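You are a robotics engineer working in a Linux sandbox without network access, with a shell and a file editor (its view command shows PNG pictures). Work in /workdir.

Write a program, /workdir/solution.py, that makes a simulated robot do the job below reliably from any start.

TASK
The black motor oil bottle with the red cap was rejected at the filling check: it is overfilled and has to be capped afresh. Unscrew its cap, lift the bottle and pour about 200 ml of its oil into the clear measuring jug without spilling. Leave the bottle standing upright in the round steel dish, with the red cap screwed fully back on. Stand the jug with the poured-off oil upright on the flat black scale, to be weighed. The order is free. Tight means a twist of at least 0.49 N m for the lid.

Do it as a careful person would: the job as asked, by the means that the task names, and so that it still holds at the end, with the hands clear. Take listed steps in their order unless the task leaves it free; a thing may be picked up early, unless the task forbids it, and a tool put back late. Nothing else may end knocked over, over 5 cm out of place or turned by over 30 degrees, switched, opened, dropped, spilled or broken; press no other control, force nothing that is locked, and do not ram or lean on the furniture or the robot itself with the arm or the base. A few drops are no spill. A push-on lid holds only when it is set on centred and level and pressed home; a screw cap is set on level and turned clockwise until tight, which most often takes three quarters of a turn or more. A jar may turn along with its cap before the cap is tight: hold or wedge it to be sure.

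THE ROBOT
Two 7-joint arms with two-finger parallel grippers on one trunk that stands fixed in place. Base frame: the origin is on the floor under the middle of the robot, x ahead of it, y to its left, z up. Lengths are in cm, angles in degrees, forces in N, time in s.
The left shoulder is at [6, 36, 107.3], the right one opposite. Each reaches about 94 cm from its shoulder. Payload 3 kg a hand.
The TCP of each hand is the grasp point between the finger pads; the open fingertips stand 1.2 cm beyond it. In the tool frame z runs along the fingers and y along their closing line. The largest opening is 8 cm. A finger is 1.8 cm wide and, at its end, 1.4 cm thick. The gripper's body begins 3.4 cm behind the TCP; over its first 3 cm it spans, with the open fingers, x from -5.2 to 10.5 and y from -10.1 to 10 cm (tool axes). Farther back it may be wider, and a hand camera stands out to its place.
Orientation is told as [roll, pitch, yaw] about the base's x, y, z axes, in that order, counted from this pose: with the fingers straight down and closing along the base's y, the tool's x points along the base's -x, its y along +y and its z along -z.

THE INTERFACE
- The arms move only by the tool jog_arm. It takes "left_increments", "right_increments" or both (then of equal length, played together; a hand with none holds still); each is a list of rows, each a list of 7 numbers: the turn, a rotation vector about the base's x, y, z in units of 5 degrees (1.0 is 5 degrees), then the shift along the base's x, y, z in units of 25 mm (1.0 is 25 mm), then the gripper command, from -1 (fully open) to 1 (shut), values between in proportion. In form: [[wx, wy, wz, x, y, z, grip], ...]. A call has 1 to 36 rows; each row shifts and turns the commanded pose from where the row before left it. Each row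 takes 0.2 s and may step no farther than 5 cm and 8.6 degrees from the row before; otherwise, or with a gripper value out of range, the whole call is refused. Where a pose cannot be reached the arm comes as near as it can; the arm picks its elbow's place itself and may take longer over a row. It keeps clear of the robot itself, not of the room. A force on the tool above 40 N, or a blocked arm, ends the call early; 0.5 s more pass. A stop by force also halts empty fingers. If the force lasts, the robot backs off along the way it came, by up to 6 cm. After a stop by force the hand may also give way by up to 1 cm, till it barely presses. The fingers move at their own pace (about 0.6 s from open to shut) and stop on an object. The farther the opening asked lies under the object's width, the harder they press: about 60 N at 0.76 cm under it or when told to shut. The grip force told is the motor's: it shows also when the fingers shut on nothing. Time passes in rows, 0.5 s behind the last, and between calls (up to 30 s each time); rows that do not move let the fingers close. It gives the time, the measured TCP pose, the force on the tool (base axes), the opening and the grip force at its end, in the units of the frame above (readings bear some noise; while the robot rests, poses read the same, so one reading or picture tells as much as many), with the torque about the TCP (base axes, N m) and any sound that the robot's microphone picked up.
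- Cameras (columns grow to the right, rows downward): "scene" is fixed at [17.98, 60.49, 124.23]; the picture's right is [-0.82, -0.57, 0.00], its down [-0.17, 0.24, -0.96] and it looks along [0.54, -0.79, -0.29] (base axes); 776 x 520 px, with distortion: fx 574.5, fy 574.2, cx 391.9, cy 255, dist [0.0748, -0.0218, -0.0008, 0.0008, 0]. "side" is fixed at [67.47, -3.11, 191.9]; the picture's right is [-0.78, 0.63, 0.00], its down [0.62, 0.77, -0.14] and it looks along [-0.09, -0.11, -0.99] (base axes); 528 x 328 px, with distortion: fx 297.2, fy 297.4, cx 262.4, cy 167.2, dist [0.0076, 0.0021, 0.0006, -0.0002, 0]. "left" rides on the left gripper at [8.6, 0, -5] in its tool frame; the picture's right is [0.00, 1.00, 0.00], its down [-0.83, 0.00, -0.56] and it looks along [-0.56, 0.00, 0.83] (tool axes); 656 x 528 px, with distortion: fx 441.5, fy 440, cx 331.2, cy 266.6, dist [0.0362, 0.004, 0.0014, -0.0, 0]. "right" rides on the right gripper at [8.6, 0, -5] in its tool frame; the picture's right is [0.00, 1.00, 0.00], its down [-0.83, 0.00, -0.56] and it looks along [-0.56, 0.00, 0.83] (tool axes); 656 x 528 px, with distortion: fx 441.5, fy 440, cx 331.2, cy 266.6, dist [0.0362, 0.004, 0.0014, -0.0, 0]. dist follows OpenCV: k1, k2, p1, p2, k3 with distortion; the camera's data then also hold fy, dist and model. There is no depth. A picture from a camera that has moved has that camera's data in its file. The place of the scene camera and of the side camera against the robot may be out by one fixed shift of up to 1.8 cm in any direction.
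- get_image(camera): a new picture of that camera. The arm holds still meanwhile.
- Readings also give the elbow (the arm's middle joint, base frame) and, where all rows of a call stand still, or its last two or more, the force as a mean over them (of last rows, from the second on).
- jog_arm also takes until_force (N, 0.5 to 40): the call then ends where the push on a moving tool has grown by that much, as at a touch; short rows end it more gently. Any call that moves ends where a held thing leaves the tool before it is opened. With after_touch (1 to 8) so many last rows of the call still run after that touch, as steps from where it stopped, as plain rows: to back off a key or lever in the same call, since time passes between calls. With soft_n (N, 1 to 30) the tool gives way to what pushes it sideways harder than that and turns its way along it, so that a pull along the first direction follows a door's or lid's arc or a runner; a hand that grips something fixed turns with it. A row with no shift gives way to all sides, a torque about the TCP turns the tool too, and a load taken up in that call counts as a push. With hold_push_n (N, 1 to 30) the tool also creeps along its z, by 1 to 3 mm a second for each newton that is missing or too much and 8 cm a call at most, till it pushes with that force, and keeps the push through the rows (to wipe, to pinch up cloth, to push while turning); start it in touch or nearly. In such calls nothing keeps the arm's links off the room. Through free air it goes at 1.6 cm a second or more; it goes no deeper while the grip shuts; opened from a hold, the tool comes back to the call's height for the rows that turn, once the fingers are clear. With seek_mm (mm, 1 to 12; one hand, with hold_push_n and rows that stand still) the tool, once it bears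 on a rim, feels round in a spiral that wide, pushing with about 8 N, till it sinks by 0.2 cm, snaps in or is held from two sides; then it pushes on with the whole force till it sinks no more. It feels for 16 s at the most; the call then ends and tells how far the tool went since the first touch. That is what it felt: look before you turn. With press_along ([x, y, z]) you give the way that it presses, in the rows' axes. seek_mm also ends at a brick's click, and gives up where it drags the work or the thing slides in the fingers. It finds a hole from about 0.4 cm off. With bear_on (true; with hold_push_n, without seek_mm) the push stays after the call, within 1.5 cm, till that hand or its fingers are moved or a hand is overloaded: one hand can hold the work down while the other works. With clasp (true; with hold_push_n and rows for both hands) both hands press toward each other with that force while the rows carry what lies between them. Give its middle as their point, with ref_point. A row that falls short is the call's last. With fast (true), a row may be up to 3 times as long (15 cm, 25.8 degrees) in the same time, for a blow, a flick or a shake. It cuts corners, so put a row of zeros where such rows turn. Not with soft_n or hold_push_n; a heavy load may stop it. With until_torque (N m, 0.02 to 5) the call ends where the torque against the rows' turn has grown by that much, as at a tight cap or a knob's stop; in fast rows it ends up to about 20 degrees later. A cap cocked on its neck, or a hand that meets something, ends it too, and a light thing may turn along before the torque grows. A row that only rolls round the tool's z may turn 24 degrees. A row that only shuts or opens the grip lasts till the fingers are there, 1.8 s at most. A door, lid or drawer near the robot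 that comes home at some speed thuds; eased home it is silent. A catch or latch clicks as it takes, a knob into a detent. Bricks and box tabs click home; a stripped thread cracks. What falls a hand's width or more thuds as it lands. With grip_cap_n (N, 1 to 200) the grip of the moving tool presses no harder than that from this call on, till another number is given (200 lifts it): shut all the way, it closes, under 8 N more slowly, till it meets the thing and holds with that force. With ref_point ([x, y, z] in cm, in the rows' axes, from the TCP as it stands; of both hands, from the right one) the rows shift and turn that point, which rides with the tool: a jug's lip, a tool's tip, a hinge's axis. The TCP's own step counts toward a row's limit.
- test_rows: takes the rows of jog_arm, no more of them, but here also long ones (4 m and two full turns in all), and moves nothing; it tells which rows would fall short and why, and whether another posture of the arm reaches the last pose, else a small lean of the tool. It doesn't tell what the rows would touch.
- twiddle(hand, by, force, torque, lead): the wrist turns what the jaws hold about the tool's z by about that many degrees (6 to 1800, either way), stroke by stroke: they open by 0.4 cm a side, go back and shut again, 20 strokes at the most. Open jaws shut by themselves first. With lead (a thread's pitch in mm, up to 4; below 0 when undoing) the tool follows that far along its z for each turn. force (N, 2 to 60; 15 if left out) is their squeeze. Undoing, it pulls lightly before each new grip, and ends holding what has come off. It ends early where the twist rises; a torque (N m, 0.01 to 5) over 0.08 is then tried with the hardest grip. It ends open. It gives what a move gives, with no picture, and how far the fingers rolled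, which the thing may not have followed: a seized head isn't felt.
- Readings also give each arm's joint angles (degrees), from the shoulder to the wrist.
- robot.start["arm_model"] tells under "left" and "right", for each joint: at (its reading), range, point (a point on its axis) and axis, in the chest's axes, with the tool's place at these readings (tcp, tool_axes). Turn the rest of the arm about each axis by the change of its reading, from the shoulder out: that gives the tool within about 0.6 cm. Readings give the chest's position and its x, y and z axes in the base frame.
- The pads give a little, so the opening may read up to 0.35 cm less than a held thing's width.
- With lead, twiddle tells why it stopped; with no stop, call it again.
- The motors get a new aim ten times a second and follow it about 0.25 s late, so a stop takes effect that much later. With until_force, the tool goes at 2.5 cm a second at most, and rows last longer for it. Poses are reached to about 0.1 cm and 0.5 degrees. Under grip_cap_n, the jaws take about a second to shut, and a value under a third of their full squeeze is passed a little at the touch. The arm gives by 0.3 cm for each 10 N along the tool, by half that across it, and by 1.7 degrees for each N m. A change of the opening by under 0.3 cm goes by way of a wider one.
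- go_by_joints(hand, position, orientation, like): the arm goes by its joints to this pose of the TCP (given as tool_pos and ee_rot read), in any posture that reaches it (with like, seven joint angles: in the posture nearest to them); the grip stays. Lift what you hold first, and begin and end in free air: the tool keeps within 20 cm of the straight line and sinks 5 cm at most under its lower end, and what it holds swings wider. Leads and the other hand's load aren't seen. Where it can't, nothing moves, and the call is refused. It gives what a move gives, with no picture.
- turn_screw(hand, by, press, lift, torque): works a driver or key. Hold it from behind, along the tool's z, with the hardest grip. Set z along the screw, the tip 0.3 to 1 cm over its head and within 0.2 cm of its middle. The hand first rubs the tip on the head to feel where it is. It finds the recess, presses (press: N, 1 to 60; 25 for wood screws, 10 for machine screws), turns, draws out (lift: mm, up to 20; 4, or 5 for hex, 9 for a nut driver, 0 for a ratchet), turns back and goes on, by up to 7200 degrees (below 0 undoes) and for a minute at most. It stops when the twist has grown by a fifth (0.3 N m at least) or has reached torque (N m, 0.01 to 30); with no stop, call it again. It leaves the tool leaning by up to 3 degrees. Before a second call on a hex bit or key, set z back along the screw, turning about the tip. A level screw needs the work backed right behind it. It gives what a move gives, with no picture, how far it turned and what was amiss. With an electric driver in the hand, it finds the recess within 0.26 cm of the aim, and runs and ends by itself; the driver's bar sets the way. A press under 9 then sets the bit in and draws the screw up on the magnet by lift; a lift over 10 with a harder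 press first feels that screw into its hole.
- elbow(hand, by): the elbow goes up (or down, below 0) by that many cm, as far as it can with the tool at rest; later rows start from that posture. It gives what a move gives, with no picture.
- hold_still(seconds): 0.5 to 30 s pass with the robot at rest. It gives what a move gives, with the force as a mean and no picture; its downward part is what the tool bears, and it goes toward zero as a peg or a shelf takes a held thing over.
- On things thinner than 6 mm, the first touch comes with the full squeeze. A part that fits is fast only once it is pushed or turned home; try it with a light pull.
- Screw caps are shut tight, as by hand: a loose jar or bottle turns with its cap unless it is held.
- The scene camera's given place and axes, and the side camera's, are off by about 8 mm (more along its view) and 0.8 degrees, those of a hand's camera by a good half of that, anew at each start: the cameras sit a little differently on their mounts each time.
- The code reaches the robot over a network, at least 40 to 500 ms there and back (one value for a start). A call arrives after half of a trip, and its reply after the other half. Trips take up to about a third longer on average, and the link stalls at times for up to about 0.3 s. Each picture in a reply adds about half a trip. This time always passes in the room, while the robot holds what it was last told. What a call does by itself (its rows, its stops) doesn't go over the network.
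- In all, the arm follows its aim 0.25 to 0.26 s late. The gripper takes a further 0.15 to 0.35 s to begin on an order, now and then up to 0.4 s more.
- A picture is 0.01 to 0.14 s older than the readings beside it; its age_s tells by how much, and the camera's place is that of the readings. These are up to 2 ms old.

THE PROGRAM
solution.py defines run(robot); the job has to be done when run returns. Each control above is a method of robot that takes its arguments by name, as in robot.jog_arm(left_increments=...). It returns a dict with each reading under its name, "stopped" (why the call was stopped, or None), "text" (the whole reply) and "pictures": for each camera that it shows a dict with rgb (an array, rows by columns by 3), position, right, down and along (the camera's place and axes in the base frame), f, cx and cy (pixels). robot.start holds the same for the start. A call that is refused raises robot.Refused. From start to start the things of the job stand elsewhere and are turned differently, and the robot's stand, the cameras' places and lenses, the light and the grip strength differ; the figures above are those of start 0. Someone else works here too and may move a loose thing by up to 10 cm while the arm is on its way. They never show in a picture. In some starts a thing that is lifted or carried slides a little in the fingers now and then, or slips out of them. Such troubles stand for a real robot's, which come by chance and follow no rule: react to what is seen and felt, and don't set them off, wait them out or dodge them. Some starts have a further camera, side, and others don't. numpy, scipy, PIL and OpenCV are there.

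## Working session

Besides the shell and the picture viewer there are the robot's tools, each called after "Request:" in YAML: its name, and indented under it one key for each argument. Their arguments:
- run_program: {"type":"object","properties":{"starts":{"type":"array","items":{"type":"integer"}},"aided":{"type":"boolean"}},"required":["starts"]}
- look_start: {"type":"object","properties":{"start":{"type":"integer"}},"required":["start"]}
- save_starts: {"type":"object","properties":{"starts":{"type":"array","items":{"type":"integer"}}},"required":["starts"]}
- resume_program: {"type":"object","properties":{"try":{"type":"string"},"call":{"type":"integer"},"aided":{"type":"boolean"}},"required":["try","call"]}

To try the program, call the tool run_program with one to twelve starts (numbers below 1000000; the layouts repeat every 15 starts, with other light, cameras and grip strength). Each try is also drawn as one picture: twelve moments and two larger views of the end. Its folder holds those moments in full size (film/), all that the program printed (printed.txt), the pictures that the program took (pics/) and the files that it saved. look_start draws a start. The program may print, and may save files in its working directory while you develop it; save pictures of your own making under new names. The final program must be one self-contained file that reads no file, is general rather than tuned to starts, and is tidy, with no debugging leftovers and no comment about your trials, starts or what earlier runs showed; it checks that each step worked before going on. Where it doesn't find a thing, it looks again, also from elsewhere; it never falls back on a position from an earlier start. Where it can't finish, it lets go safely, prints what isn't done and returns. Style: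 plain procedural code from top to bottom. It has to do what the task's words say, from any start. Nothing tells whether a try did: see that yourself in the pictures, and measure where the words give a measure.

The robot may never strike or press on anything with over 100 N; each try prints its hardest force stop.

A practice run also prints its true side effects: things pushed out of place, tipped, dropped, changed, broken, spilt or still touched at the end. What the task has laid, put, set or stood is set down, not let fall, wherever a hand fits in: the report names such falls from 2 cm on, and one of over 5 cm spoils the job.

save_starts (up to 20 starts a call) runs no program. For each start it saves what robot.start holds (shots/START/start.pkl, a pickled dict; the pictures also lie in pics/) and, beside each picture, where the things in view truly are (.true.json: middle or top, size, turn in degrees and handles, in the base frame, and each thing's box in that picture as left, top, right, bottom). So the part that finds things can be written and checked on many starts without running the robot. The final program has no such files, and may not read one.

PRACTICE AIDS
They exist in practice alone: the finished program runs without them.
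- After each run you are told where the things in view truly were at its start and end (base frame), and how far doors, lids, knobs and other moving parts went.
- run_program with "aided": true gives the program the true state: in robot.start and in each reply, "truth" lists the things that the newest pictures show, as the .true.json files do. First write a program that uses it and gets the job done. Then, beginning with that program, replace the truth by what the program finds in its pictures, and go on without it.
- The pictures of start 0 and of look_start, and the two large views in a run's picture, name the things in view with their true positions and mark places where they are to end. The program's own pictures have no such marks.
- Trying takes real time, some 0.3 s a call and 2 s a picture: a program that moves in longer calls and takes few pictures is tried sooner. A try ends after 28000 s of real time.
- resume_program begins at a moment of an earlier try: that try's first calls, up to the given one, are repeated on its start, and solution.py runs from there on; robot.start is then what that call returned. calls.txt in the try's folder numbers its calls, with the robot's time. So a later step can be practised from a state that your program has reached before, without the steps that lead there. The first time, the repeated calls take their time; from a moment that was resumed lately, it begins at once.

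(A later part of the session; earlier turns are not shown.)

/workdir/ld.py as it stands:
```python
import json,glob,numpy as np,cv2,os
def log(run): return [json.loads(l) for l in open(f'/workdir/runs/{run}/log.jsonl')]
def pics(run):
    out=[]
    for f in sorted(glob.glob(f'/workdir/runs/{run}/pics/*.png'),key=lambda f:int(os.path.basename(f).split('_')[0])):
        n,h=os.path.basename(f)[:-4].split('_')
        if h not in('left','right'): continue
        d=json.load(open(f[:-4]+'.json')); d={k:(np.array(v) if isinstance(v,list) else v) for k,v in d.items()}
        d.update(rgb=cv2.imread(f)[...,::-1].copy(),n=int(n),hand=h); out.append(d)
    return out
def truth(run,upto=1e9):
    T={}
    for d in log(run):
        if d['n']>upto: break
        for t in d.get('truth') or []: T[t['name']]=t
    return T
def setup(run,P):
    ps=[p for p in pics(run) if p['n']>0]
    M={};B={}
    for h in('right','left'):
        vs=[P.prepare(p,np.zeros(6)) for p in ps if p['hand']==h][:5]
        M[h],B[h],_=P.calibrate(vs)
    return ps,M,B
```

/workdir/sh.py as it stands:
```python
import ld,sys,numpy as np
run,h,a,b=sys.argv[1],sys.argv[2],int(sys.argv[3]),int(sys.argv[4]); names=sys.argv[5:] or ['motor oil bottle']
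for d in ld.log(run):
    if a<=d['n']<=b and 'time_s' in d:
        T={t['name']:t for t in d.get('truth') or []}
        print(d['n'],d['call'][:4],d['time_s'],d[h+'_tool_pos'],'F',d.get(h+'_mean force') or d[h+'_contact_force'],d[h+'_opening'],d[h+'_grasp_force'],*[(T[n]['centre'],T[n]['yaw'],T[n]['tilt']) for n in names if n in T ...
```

```bash
cd /workdir; grep -v "stop jog_arm\|ease\|steel\|measuring\|parts scale\|motor oil" runs/017_start49/notes.txt | sed -n '8,400p' | cut -c1-135
```

```text
t74 confirm cap [ 0.06 -0.09  0.    0.  ] [0.91 0.91]
t79 confirm cap [ 0.06 -0.08  0.    0.  ] [0.91 0.91]
      [49 t83] true lid right [11.15  0.06  2.62] yaw 0.0 tilt 0 
t100 sight cap [71.85  2.3  82.09  0.  ] [0.56 0.95]
t105 confirm cap [ 0.07 -0.07  0.    0.  ] [0.64 0.63]
   [69 t144] stop twiddle it has come off its thread and is still held
      [69 t144] true lid left [0.05 0.02 0.44] yaw 78.0 tilt 1 
t168 cap down  [-0.06] 
      [80 t177] MOVED lid left [0.01 0.01 3.53] yaw -92.0 tilt 0 [-0.04 -0.01  3.09]
      [81 t178] true lid right [-11.05 -50.28   1.76] yaw -92.0 tilt 0 
      [83 t183] MOVED lid right [-12.49 -50.29   1.83] yaw -92.0 tilt 0 [-1.44 -0.01  0.07]
      [85 t188] MOVED lid right [-29.06 -50.19   1.66] yaw -92.0 tilt 0 [-16.57   0.1   -0.17]
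      [86 t193] MOVED lid right [-29.18 -76.73 -40.58] yaw -92.0 tilt 0 [ -0.12 -26.54 -42.24]
t200 flat  [70.98 52.6  81.35  0.04] [0.97 0.95]
t200 side  [ 71.07  52.57  81.28 -34.97] [0.74 0.67]
t200 hollow  [0.1  0.19] [-5.62 -6.02]
==== TEST 0 top
t207 confirm cap [-0.06 -0.11  0.    0.  ] [0.98 0.98]
      [99 t214] true lid left [ 0.33 -0.02  0.25] yaw -92.0 tilt 0 
      [102 t223] MOVED lid left [ 0.36 -0.03  0.32] yaw -98.0 tilt 78 [ 0.03 -0.01  0.07]
t231 cap down  [-0.62] 
      [110 t239] MOVED lid left [ 0.06 -0.18  3.21] yaw -179.0 tilt 90 [-0.3  -0.16  2.89]
      [111 t240] true lid right [-28.24 -76.86 -40.83] yaw -179.0 tilt 90 
t248 flat  [70.93 53.17 82.08  0.04] [0.72 0.62]
t248 side  [ 70.94  52.94  82.15 -89.43] [0.99 0.98]
t254 confirm cap [-0.03 -0.05  0.    0.  ] [0.99 0.99]
      [124 t261] true lid left [0.11 0.01 0.3 ] yaw -178.0 tilt 90 
      [127 t268] MOVED lid left [-13.09  -0.79   0.31] yaw 129.0 tilt 180 [-13.2   -0.8    0.01]
t268 TROUBLE the cap has slipped out of the fingers  [] 
      [133 t277] MOVED lid left [-13.31  -0.79   3.3 ] yaw 129.0 tilt 180 [-0.22 -0.01  2.99]
      [134 t278] true lid right [-29.1  -67.64 -36.28] yaw 129.0 tilt 180 
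t294 flat  [70.22 42.58 81.64  0.04] [0.62 0.97]
t294 side  [ 70.19  42.65  81.2  -61.64] [0.63 0.97]
t300 confirm cap [ 0.04 -0.09  0.    0.  ] [0.99 0.98]
      [150 t306] true lid left [0.13 0.01 0.16] yaw 129.0 tilt 180 
      [153 t315] MOVED lid left [0.07 0.03 0.15] yaw 108.0 tilt 125 [-0.06  0.02 -0.01]
t322 cap down  [-0.45] 
      [157 t323] MOVED lid left [0.21 0.27 2.23] yaw 95.0 tilt 180 [0.14 0.24 2.09]
      [161 t330] MOVED lid left [0.16 0.28 5.21] yaw 95.0 tilt 180 [-0.05  0.01  2.98]
      [162 t332] true lid right [-29.09 -78.49 -41.25] yaw 95.0 tilt 180 
t339 flat  [71.28 54.54 81.74  0.04] [0.98 0.97]
t339 side  [ 71.27  54.45  81.64 -72.16] [0.72 0.61]
t339 hollow  [1.14 2.01] [-4.51 -4.76]
t346 confirm cap [-0.04  0.39  0.    0.  ] [0.99 0.98]
      [175 t353] true lid left [0.35 0.01 0.73] yaw 94.0 tilt 180 
      [178 t362] MOVED lid left [0.4  0.01 0.7 ] yaw 110.0 tilt 102 [ 0.05  0.   -0.04]
t370 cap down  [-0.39] 
      [182 t371] MOVED lid left [ 0.01 -0.18  0.5 ] yaw 179.0 tilt 90 [-0.4 -0.2 -0.2]
      [186 t378] MOVED lid left [-0.03 -0.24  3.46] yaw 179.0 tilt 90 [-0.03 -0.06  2.97]
      [187 t379] true lid right [-28.19 -77.04 -40.99] yaw 179.0 tilt 90 
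t387 flat  [70.8  52.4  81.89  0.04] [0.75 0.56]
t387 side  [ 70.83  53.06  82.28 -91.25] [0.99 0.98]
t394 confirm cap [ 0.02 -0.01  0.    0.  ] [0.99 0.99]
      [200 t401] true lid left [ 0.12 -0.04  0.53] yaw 179.0 tilt 90 
      [203 t409] MOVED lid left [ 0.19 -0.03  0.56] yaw -98.0 tilt 34 [0.07 0.01 0.03]
t416 cap down  [-0.47] 
      [207 t417] MOVED lid left [-1.38 -0.19 -0.07] yaw -88.0 tilt 0 [-1.57 -0.16 -0.63]
      [211 t424] MOVED lid left [-1.45 -0.3   2.91] yaw -88.0 tilt 0 [-0.07 -0.11  2.98]
      [212 t426] true lid right [-29.04 -76.1  -40.43] yaw -88.0 tilt 0 
t434 flat  [70.81 52.02 81.37  0.04] [0.97 0.94]
t434 side  [ 70.92  51.96  81.26 -34.12] [0.75 0.68]
t434 hollow  [0.11 0.18] [-5.63 -6.05]
t445 flat  [70.78 52.02 81.42  0.04] [0.97 0.94]
t445 side  [ 70.89  51.97  81.35 -31.81] [0.75 0.69]
t445 hollow  [0.12 0.19] [-5.66 -6.01]
==== TEST 1 top
t451 confirm cap [-0.04  0.08  0.    0.  ] [0.98 0.98]
      [231 t457] true lid left [0.08 0.05 0.58] yaw -88.0 tilt 0 
   [235] SOUND None ['heard: thud']
      [235 t466] MOVED lid left [ 1.32  0.46 20.34] yaw -86.0 tilt 0 [ 1.23  0.41 19.76]
      [236 t470] true lid right [-27.62 -57.31 -25.16] yaw -86.0 tilt 0 
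t480 flat  [60.88 58.22 81.74  0.04] [0.02 0.03]
t480 side  [  61.14   58.25   80.8  -174.34] [0.02 0.03]
t486 seek  [74.08 36.47 82.38  0.04] [0.03]
t490 seek  [74.59 27.94 82.38  0.04] [0.96]
   [250] SHORT ['left hand out of reach, approached as far as the arm can: row 4 (row 4: the arm is stretched; short by 1.1 cm and 0.0 
t493 seek  [66.67  5.58 82.38  0.04] [0.06]
t501 flat  [74.63 27.96 82.67  0.04] [0.96 0.71]
t501 side  [  74.74   28.19   83.   -164.36] [0.84 0.67]
t501 hollow  [0.13 0.27] [-5.55 -6.15]
t508 confirm cap [-0.03  0.    0.    0.  ] [0.95 0.95]
      [265 t514] true lid left [0.03 0.04 0.94] yaw -86.0 tilt 0 
t528 cap down  [0.36] 
      [276 t536] MOVED lid left [0.08 0.08 3.87] yaw -86.0 tilt 0 [0.05 0.04 2.93]
      [277 t538] true lid right [-29.02 -76.71 -40.55] yaw -86.0 tilt 0 
t545 flat  [71.03 52.56 81.34  0.04] [0.97 0.95]
t545 side  [ 71.09  52.55  81.31 -33.04] [0.75 0.69]
t545 hollow  [0.1  0.19] [-5.58 -6.05]
t555 flat  [71.03 52.58 81.4   0.04] [0.97 0.95]
t555 side  [  71.04   52.51   81.06 -162.53] [0.83 0.61]
t555 hollow  [0.11 0.21] [-5.6  -6.11]
==== TEST 2 top
t562 confirm cap [-0.06  0.04  0.    0.  ] [0.98 0.98]
      [296 t568] true lid left [-0.18 -0.02  0.39] yaw -86.0 tilt 0 
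      [299 t576] MOVED lid left [-0.11  0.03  0.43] yaw -85.0 tilt 32 [0.08 0.05 0.04]
   [300] SOUND None ['heard: thud']
      [300 t578] MOVED lid left [-4.36 -0.02 23.12] yaw 90.0 tilt 180 [-4.26 -0.05 22.69]
      [301 t581] true lid right [-27.22 -33.33 -10.27] yaw 90.0 tilt 180 
t593 flat  [67.59 47.47 80.77  0.04] [0.03 0.02]
t593 side  [  67.87   47.64   80.22 -152.85] [0.03 0.04]
t599 seek  [61.16 51.94 82.38  0.04] [0.02]
t603 seek  [87.16 22.99 82.38  0.04] [0.06]
   [315] SHORT ['left hand out of reach, approached as far as the arm can: row 4 (row 4: the arm is stretched; short by 2.0 cm and 0.0 
t606 seek  [75.58 -0.41 82.38  0.04] [0.41]
t615 flat  [75.61 -0.06 83.57  0.04] [0.99 0.97]
t615 side  [  75.73    0.44   83.74 -115.79] [0.91 0.57]
t615 hollow  [1.41 2.51] [-4.66 -4.94]
t622 confirm cap [0.11 0.09 0.   0.  ] [0.99 0.99]
      [330 t628] true lid left [-0.04 -0.05  1.01] yaw 90.0 tilt 180 
t645 cap down  [0.4] 
      [341 t654] MOVED lid left [-0.08 -0.02  4.03] yaw 90.0 tilt 180 [-0.04  0.02  3.02]
      [342 t655] true lid right [-29.02 -76.75 -40.69] yaw 90.0 tilt 180 
t662 flat  [70.92 52.67 81.68  0.04] [0.98 0.98]
t662 side  [ 70.69  53.08  81.87 -59.49] [0.69 0.72]
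t662 hollow  [1.06 2.23] [-4.48 -4.92]
t668 confirm cap [-0.04  0.32  0.    0.  ] [0.99 0.99]
      [355 t674] true lid left [ 0.34 -0.04  0.78] yaw 90.0 tilt 180 
      [358 t684] MOVED lid left [0.28 0.05 0.82] yaw 90.0 tilt 103 [-0.05  0.09  0.03]
t691 cap down  [-0.31] 
      [362 t692] MOVED lid left [-0.22 -0.06  0.32] yaw 1.0 tilt 90 [-0.5  -0.11 -0.5 ]
      [366 t700] MOVED lid left [-0.24 -0.07  3.46] yaw 1.0 tilt 90 [-0.03 -0.    3.14]
      [367 t701] true lid right [-28.17 -76.86 -40.67] yaw 1.0 tilt 90 
t708 flat  [70.96 52.15 81.85  0.04] [0.75 0.55]
t708 side  [ 70.98  52.83  82.25 -90.21] [0.99 0.98]
t715 confirm cap [-0.03 -0.07  0.    0.  ] [0.99 0.99]
      [380 t722] true lid left [0.09 0.05 0.61] yaw 0.0 tilt 90 
      [383 t729] MOVED lid left [0.11 0.02 0.59] yaw -88.0 tilt 35 [ 0.02 -0.03 -0.02]
t736 cap down  [-0.42] 
      [387 t738] MOVED lid left [-1.16 -0.01  0.35] yaw -89.0 tilt 0 [-1.27 -0.04 -0.25]
      [391 t745] MOVED lid left [-1.16 -0.03  3.32] yaw -89.0 tilt 0 [ 0.   -0.02  2.98]
      [392 t746] true lid right [-29.07 -76.39 -40.39] yaw -89.0 tilt 0 
t754 flat  [71.   52.22 81.4   0.04] [0.97 0.95]
t754 side  [ 71.08  52.19  81.35 -33.61] [0.75 0.69]
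t754 hollow  [0.11 0.18] [-5.48 -6.  ]
==== RECAP
      [407 t779] MOVED lid right [-12.85 -49.85   1.82] yaw -89.0 tilt 0 [16.22 26.54 42.21]
t785 flat  [70.98 52.21 81.36  0.04] [0.97 0.94]
t785 side  [ 71.05  52.18  81.33 -32.55] [0.74 0.7 ]
t785 hollow  [0.1  0.19] [-5.62 -6.02]
t798 sight bottle's mouth [73.85  2.13 82.25  0.  ] [0.85 0.9 ]
t806 confirm cap [-0.01 -0.02  0.    0.  ] [0.96 0.96]
      [427 t813] true lid left [-0.    0.01  0.5 ] yaw -89.0 tilt 0 
t836 touch  [-0.01  0.09  0.74] 
t898 tight  [284.5   73.58   2.06 104.34  45.     0.08   0.11   0.09] 
```

```bash
cd /workdir && python sh.py 017_start50 right 73 78 | cut -c1-260; python - <<'EOF'
import ld
for d in ld.log('017_start50')[-4:]: print(d['n'],d['args'],d.get('right_moment'),d.get('right_ee_rot'),d['extra'])
EOF
```

```text
73 jog_ 153.2 [69.45, 5.09, 91.86] F [0.8, -0.2, 0.8] 5.63 61.4 ([72.0, 5.1, 92.9], 0.0, 0)  
74 jog_ 156.3 [69.45, 5.09, 91.86] F [0.7, -0.2, -0.4] 5.63 61.2 ([72.0, 5.1, 92.9], 0.0, 0)  
75 jog_ 157.5 [69.42, 5.1, 93.37] F [-0.6, 0.6, -9.2] 5.63 61.3 ([72.0, 5.1, 94.5], 0.0, 0)  
76 hold 159.1 [69.43, 5.1, 93.4] F [-0.04, -0.09, -8.15] 5.63 61.1 ([72.0, 5.1, 94.5], 0.0, 0)  
77 jog_ 161.8 [69.54, 5.08, 109.84] F [0.4, -0.4, -8.5] 5.09 61.0 ([71.4, 5.3, 103.7], 4.0, 5)  
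74 {'left_increments': 13} [0.0, 0.09, -0.01] [4.4, 88.7, -175.6] []
75 {'right_increments': 3} [0.0, 0.24, -0.01] [2.7, 88.4, -177.3] []
76 {'seconds': 1} [0.0, 0.24, -0.01] [1.7, 88.5, -178.3] []
77 {'right_increments': 11} [0.01, 0.14, 0.02] [-6.7, 89.0, 173.5] []
```

```bash
cd /workdir && python sh.py 017_start49 left 124 127 lid | cut -c1-200; grep -v "stop jog_arm\|ease\|steel\|measuring\|parts scale\|lid right\|motor oil bottle right" runs/017_start54/notes.txt | sed -n '10,400p' | cut -c1-120 | grep -v "^t[0-9]* confirm\|MOVED lid left" | sed -n '1,200p'
```

```text
124 jog_ 260.7 [70.99, 52.89, 83.8] F [0.2, 0.0, -1.1] 3.79 66.8 ([71.0, 53.0, 83.5], -178.0, 90)  
125 hold 262.4 [71.01, 52.85, 83.82] F [0.01, 0.05, -0.15] 3.79 67.1 ([71.0, 52.9, 83.6], -179.0, 90)  
126 jog_ 263.9 [71.11, 52.95, 89.59] F [0.7, 1.0, -0.1] 3.79 67.5 ([71.1, 53.0, 89.3], -179.0, 90)  
127 jog_ 267.6 [70.97, 52.52, 89.65] F [0.0, -1.7, 0.9] 0.0 51.5 ([70.2, 42.6, 81.1], 129.0, 180) stopped in row 16 (left hand): the held thing left the tool; the commanded pose is now the 
t82 sight cap [67.07  5.06 81.98  0.25] [0.56 0.88]
   [61 t124] stop twiddle it has come off its thread and is still held
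      [61 t124] true lid left [-0.01  0.05  0.46] yaw 69.0 tilt 0 
t147 cap down  [0.09] 
t178 flat  [61.16 53.13 81.19 -0.22] [0.98 0.94]
t178 side  [ 60.84  53.56  81.35 -45.73] [0.74 0.58]
t178 hollow  [0.12 0.19] [-5.69 -6.13]
==== TEST 0 top
      [91 t190] true lid left [0.23 0.04 0.29] yaw -91.0 tilt 0 
t206 cap down  [-0.28] 
t222 flat  [61.1  53.66 81.95 -0.22] [0.73 0.6 ]
t222 side  [ 61.09  53.52  82.09 -90.71] [0.99 0.99]
      [116 t234] true lid left [ 0.06 -0.03  0.4 ] yaw 178.0 tilt 90 
t248 cap down  [-0.18] 
t264 flat  [61.33 52.58 81.57 -0.22] [0.98 0.98]
t264 side  [ 61.12  52.98  81.84 -63.14] [0.74 0.75]
t264 hollow  [1.28 2.45] [-4.67 -4.92]
      [141 t276] true lid left [-0.06 -0.04  0.8 ] yaw 91.0 tilt 180 
t291 cap down  [0.17] 
t307 flat  [60.74 52.45 81.64 -0.22] [0.77 0.56]
t307 side  [ 60.73  53.15  82.11 -89.95] [0.98 0.98]
      [166 t319] true lid left [0.04 0.04 0.24] yaw -176.0 tilt 89 
t333 cap down  [-0.33] 
t349 flat  [61.23 52.89 81.23 -0.22] [0.98 0.94]
t349 side  [ 60.92  53.36  81.42 -47.24] [0.74 0.57]
t349 hollow  [0.12 0.19] [-5.68 -6.15]
t358 flat  [61.23 52.88 81.19 -0.22] [0.98 0.94]
t358 side  [ 60.93  53.37  81.41 -51.7 ] [0.73 0.57]
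t358 hollow  [0.12 0.2 ] [-5.67 -6.13]
==== TEST 1 top
      [197 t370] true lid left [-0.12 -0.01  0.39] yaw -103.0 tilt 0 
   [201] SOUND None ['heard: thud']
t392 flat  [57.69 52.84 81.32 -0.22] [0.03 0.02]
t392 side  [  57.78   52.59   80.09 -184.49] [0.04 0.04]
t397 seek  [58.34 53.31 82.16 -0.22] [0.02]
t401 seek  [67.86 32.44 82.16 -0.22] [0.95]
t404 seek  [59.78  4.36 82.16 -0.22] [0.08]
t412 flat  [67.92 32.59 83.08 -0.22] [0.9  0.71]
t412 side  [  67.96   32.87   83.6  -138.54] [0.9 0.4]
t412 hollow  [1.48 1.46] [-4.74 -5.47]
t424 TROUBLE the left hand has met something in its way  [] 
t443 flat  [57.58 52.99 81.47 -0.22] [0.03 0.02]
t443 side  [57.61 52.9  79.86 -2.89] [0.03 0.03]
t448 seek  [58.33 53.45 82.16 -0.22] [0.03]
t452 seek  [67.86 32.45 82.16 -0.22] [0.95]
t455 seek  [59.91  6.74 82.16 -0.22] [0.07]
t463 flat  [67.84 32.46 82.67 -0.22] [0.92 0.67]
t463 side  [  67.93   32.95   83.61 -137.99] [0.89 0.4 ]
t463 hollow  [1.41 1.53] [-4.78 -5.58]
      [261 t478] true lid left [0.21 0.02 0.83] yaw -106.0 tilt 180 
t493 cap down  [0.42] 
t509 flat  [61.15 53.36 81.54 -0.22] [0.98 0.98]
t509 side  [ 61.15  53.33  81.47 -57.44] [0.73 0.64]
t509 hollow  [1.37 2.37] [-4.7  -5.04]
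      [286 t521] true lid left [-0.09 -0.01  0.56] yaw -15.0 tilt 180 
t536 cap down  [0.13] 
t552 flat  [60.5  52.4  81.68 -0.22] [0.79 0.6 ]
t552 side  [ 60.49  53.05  82.13 -89.79] [0.99 0.98]
      [311 t564] true lid left [ 0.04 -0.02  0.38] yaw 0.0 tilt 89 
t578 cap down  [-0.33] 
t594 flat  [61.12 53.46 81.2  -0.22] [0.97 0.95]
t594 side  [ 60.74  53.89  81.38 -42.14] [0.73 0.57]
t594 hollow  [0.11 0.21] [-5.74 -6.12]
t604 flat  [61.12 53.47 81.18 -0.22] [0.97 0.94]
t604 side  [ 60.77  53.94  81.39 -46.64] [0.72 0.57]
t604 hollow  [0.11 0.21] [-5.71 -6.21]
==== TEST 2 top
      [342 t616] true lid left [-0.01  0.03  0.24] yaw 3.0 tilt 0 
t638 flat  [68.91 41.85 82.09 -0.22] [0.34 0.  ]
t638 side  [ 68.78  42.52  82.42 -95.91] [0.37 0.  ]
t644 seek  [77.39 43.36 82.16 -0.22] [0.34]
t647 seek  [77.42 18.16 82.16 -0.22] [0.35]
t651 seek  [77.6  -6.85 82.16 -0.22] [0.36]
   [364] SHORT ['left hand out of reach, approached as far as the arm can: row 5 (row 5: the arm is stretched; short by 
   [367] SHORT ['left hand out of reach, approached as far as the arm can: row 1 (row 1: the arm is stretched; short by 
t656 flat  [ 82.21 -12.95  85.    -0.22] [0.35 0.31]
t656 side  [ 81.61 -11.15  87.07 -99.69] [0.39 0.35]
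t656 TROUBLE the cap is not to be seen  [] 
   [371] SHORT ['left hand out of reach, approached as far as the arm can: row 1 (row 1: the arm is stretched; short by 
   [371] SOUND None ['left hand out of reach, approached as far as the arm can: row 1 (row 1: the arm is stretched; shor
t672 flat  [57.76 52.82 81.33 -0.22] [0.03 0.03]
t672 side  [57.52 52.33 79.36  4.44] [0.03 0.04]
t677 seek  [58.5  53.23 82.16 -0.22] [0.03]
t681 seek  [77.39 29.84 82.16 -0.22] [0.05]
t684 seek  [75.59  4.02 82.16 -0.22] [0.91]
t692 flat  [75.4   4.28 83.12 -0.22] [0.97 0.91]
t692 side  [ 75.11   4.76  83.29 -58.18] [0.71 0.62]
t692 hollow  [0.21 0.17] [-5.67 -6.29]
t692 TROUBLE there is no room to pick the cap up  [] 
   [396] SHORT ['left hand out of reach, approached as far as the arm can: row 6 (row 6: the arm is stretched; short by 
==== RECAP
t725 flat  [57.98 52.77 81.07 -0.22] [0.02 0.03]
t725 side  [57.6  52.85 79.9  -3.44] [0.03 0.04]
t733 find dish [63.88 32.34 80.16  0.  ] [0.72]
t754 flat  [57.67 52.89 81.43 -0.22] [0.03 0.03]
t754 side  [ 57.75  52.81  81.23 -15.32] [0.04 0.02]
t759 seek  [64.98 50.38 82.16 -0.22] [0.02]
t763 seek  [77.14 28.24 82.16 -0.22] [0.04]
t767 seek  [75.64  4.03 82.16 -0.22] [0.91]
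t775 flat  [75.38  4.26 83.15 -0.22] [0.98 0.91]
t775 side  [ 75.1    4.73  83.26 -54.99] [0.73 0.62]
t775 hollow  [0.19 0.16] [-5.68 -6.19]
```

```bash
cd /workdir && python sh.py 017_start54 left 344 350 lid | cut -c1-170; python sh.py 017_start54 left 368 372 lid | cut -c1-150; python - <<'EOF'
import ld,cv2,numpy as np
def pick(run,ns):
    L=ld.log(run); G=[d['n'] for d in L if d['call']=='get_image']; ps=[p for p in ld.pics(run) if p['n']>0]
    return [min(zip(G,ps),key=lambda gp:abs(gp[0]-n))[1]['rgb'] for n in ns]
ims=pick('017_start54',(351,360,218,224))+pick('017_start49',(139,142,319,193))
ims=[cv2.resize(i,None,fx=.7,fy=.7) for i in ims]
cv2.imwrite('v/drop.png',np.vstack([np.hstack(ims[i:i+4]) for i in range(0,len(ims),4)])[...,::-1])
EOF
```

```text
344 jog_ 620.7 [61.29, 53.36, 100.01] F [0.8, -0.1, 0.1] 3.84 67.0 ([61.3, 53.3, 99.8], 3.0, 0)  
345 jog_ 623.1 [67.49, 31.77, 97.68] F [-0.6, 0.7, -0.2] 3.84 67.1 ([67.5, 31.6, 97.5], 2.0, 31)  
346 jog_ 625.0 [67.45, 31.86, 97.63] F [0.1, -0.08, 0.01] 7.97 0.1 ([69.5, 31.8, 97.6], 0.0, 32)  
347 hold 628.6 [67.45, 31.86, 97.63] F [0.06, -0.01, -0.12] 7.97 0.1 ([69.5, 31.8, 97.6], 0.0, 32)  
348 jog_ 631.0 [67.29, 31.88, 114.12] F [0.1, 0.0, -0.2] 7.97 0.1 ([69.3, 31.8, 114.0], 1.0, 32)  
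349 jog_ 633.4 [61.9, 58.12, 102.09] F [0.0, 0.9, 0.6] 7.97 0.1 ([63.9, 57.7, 102.0], -6.0, 10)  
350 hold 634.5 [61.91, 58.1, 102.05] F [-0.17, 0.02, -0.02] 7.97 0.2 ([63.9, 57.7, 101.9], -6.0, 10)  
368 hold 656.3 [72.99, 1.95, 108.32] F [0.3, -0.13, -0.18] 7.97 0.1 ([75.0, 1.8, 108.1], -1.0, 14)  
370 hold 658.9 [72.99, 1.95, 108.32] F [0.14, 0.14, -0.09] 7.97 0.0 ([75.0, 1.8, 108.1], -1.0, 14)  
371 jog_ 660.0 [72.92, 2.02, 108.79] F [-0.7, 0.0, -0.7] 7.97 0.1 ([75.3, 4.0, 82.9], -1.0, 1)  ['heard: thud']
372 jog_ 663.4 [54.88, 32.13, 119.84] F [-0.1, -1.3, 0.0] 7.97 0.0  
```

View /workdir/v/drop.png

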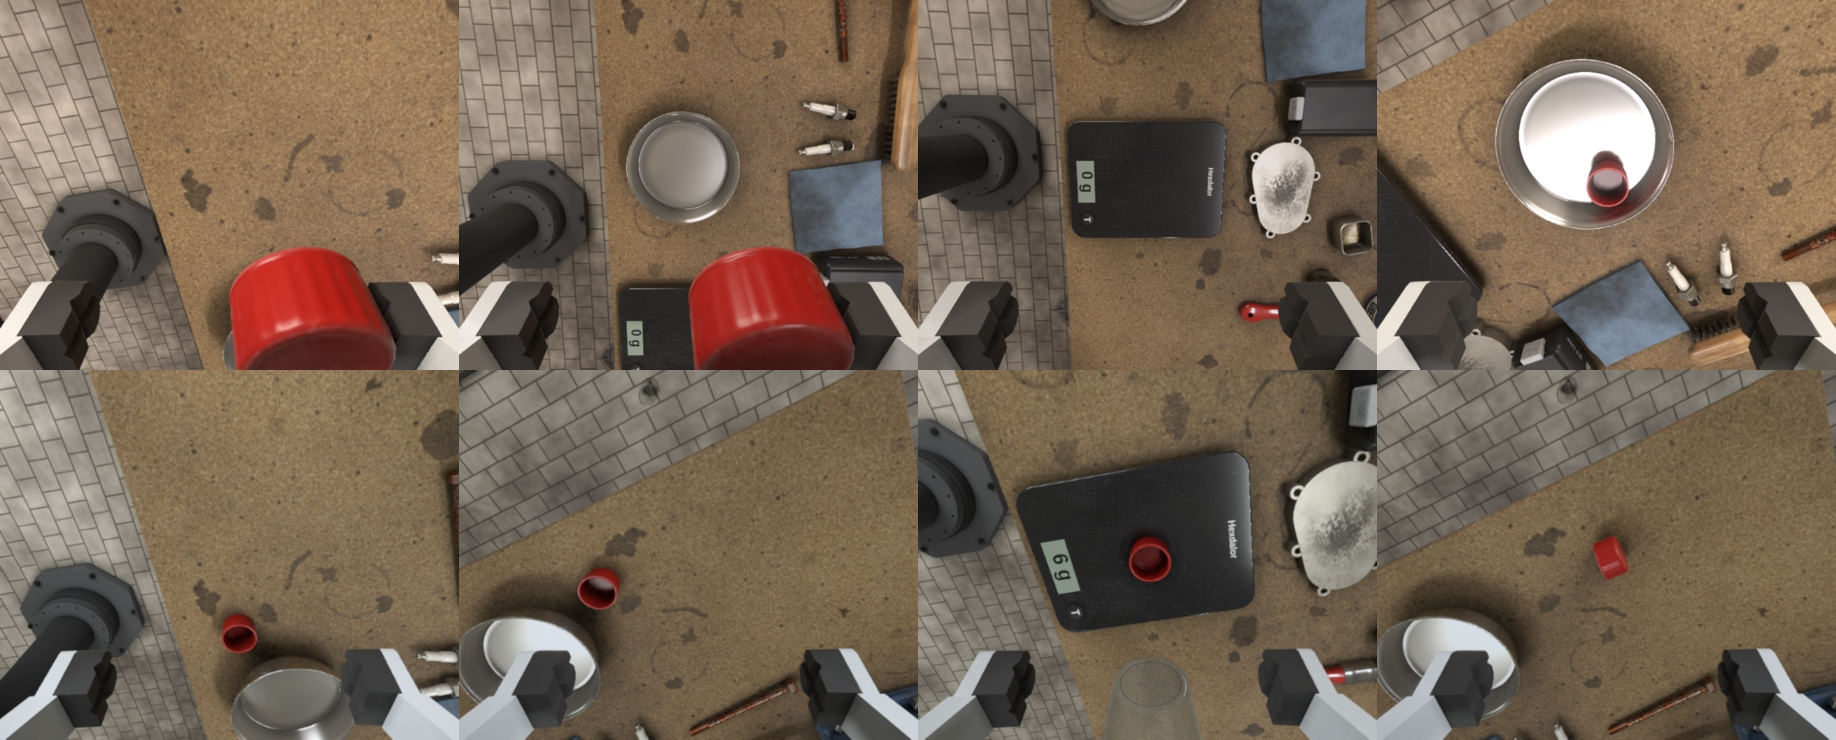

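```bash
cd /workdir; ls; cat build.sh; wc -l p1.py p2.py p3.py dbg.py
```

```text
M0.pkl
build.sh
dbg.py
e1.py
e2.py
e3.py
e4.py
e5.py
e6.py
e7.py
final.py
kin.py
ld.py
lib0.py
lint.py
mock.py
mont.py
p1.py
p2.py
p3.py
pics
runs
sh.py
shots
solution.py
start0
summ.py
t1.py
t10.py
t11.py
t12.py
t13.py
t14.py
t15.py
t16.py
t2.py
t3.py
t4.py
t5.py
t6.py
t7.py
t8.out
t8.py
t9.py
v
vis0.py
# sh build.sh [clean]
cd /workdir
cat p1.py p2.py p3.py | grep -v '^ *note(' > final.py
if [ "$1" = clean ]; then cp final.py solution.py; else cat p1.py p2.py p3.py dbg.py > solution.py; fi
python lint.py final.py; grep -n "note" final.py
  244 p1.py
  254 p2.py
  472 p3.py
   84 dbg.py
 1054 total
```

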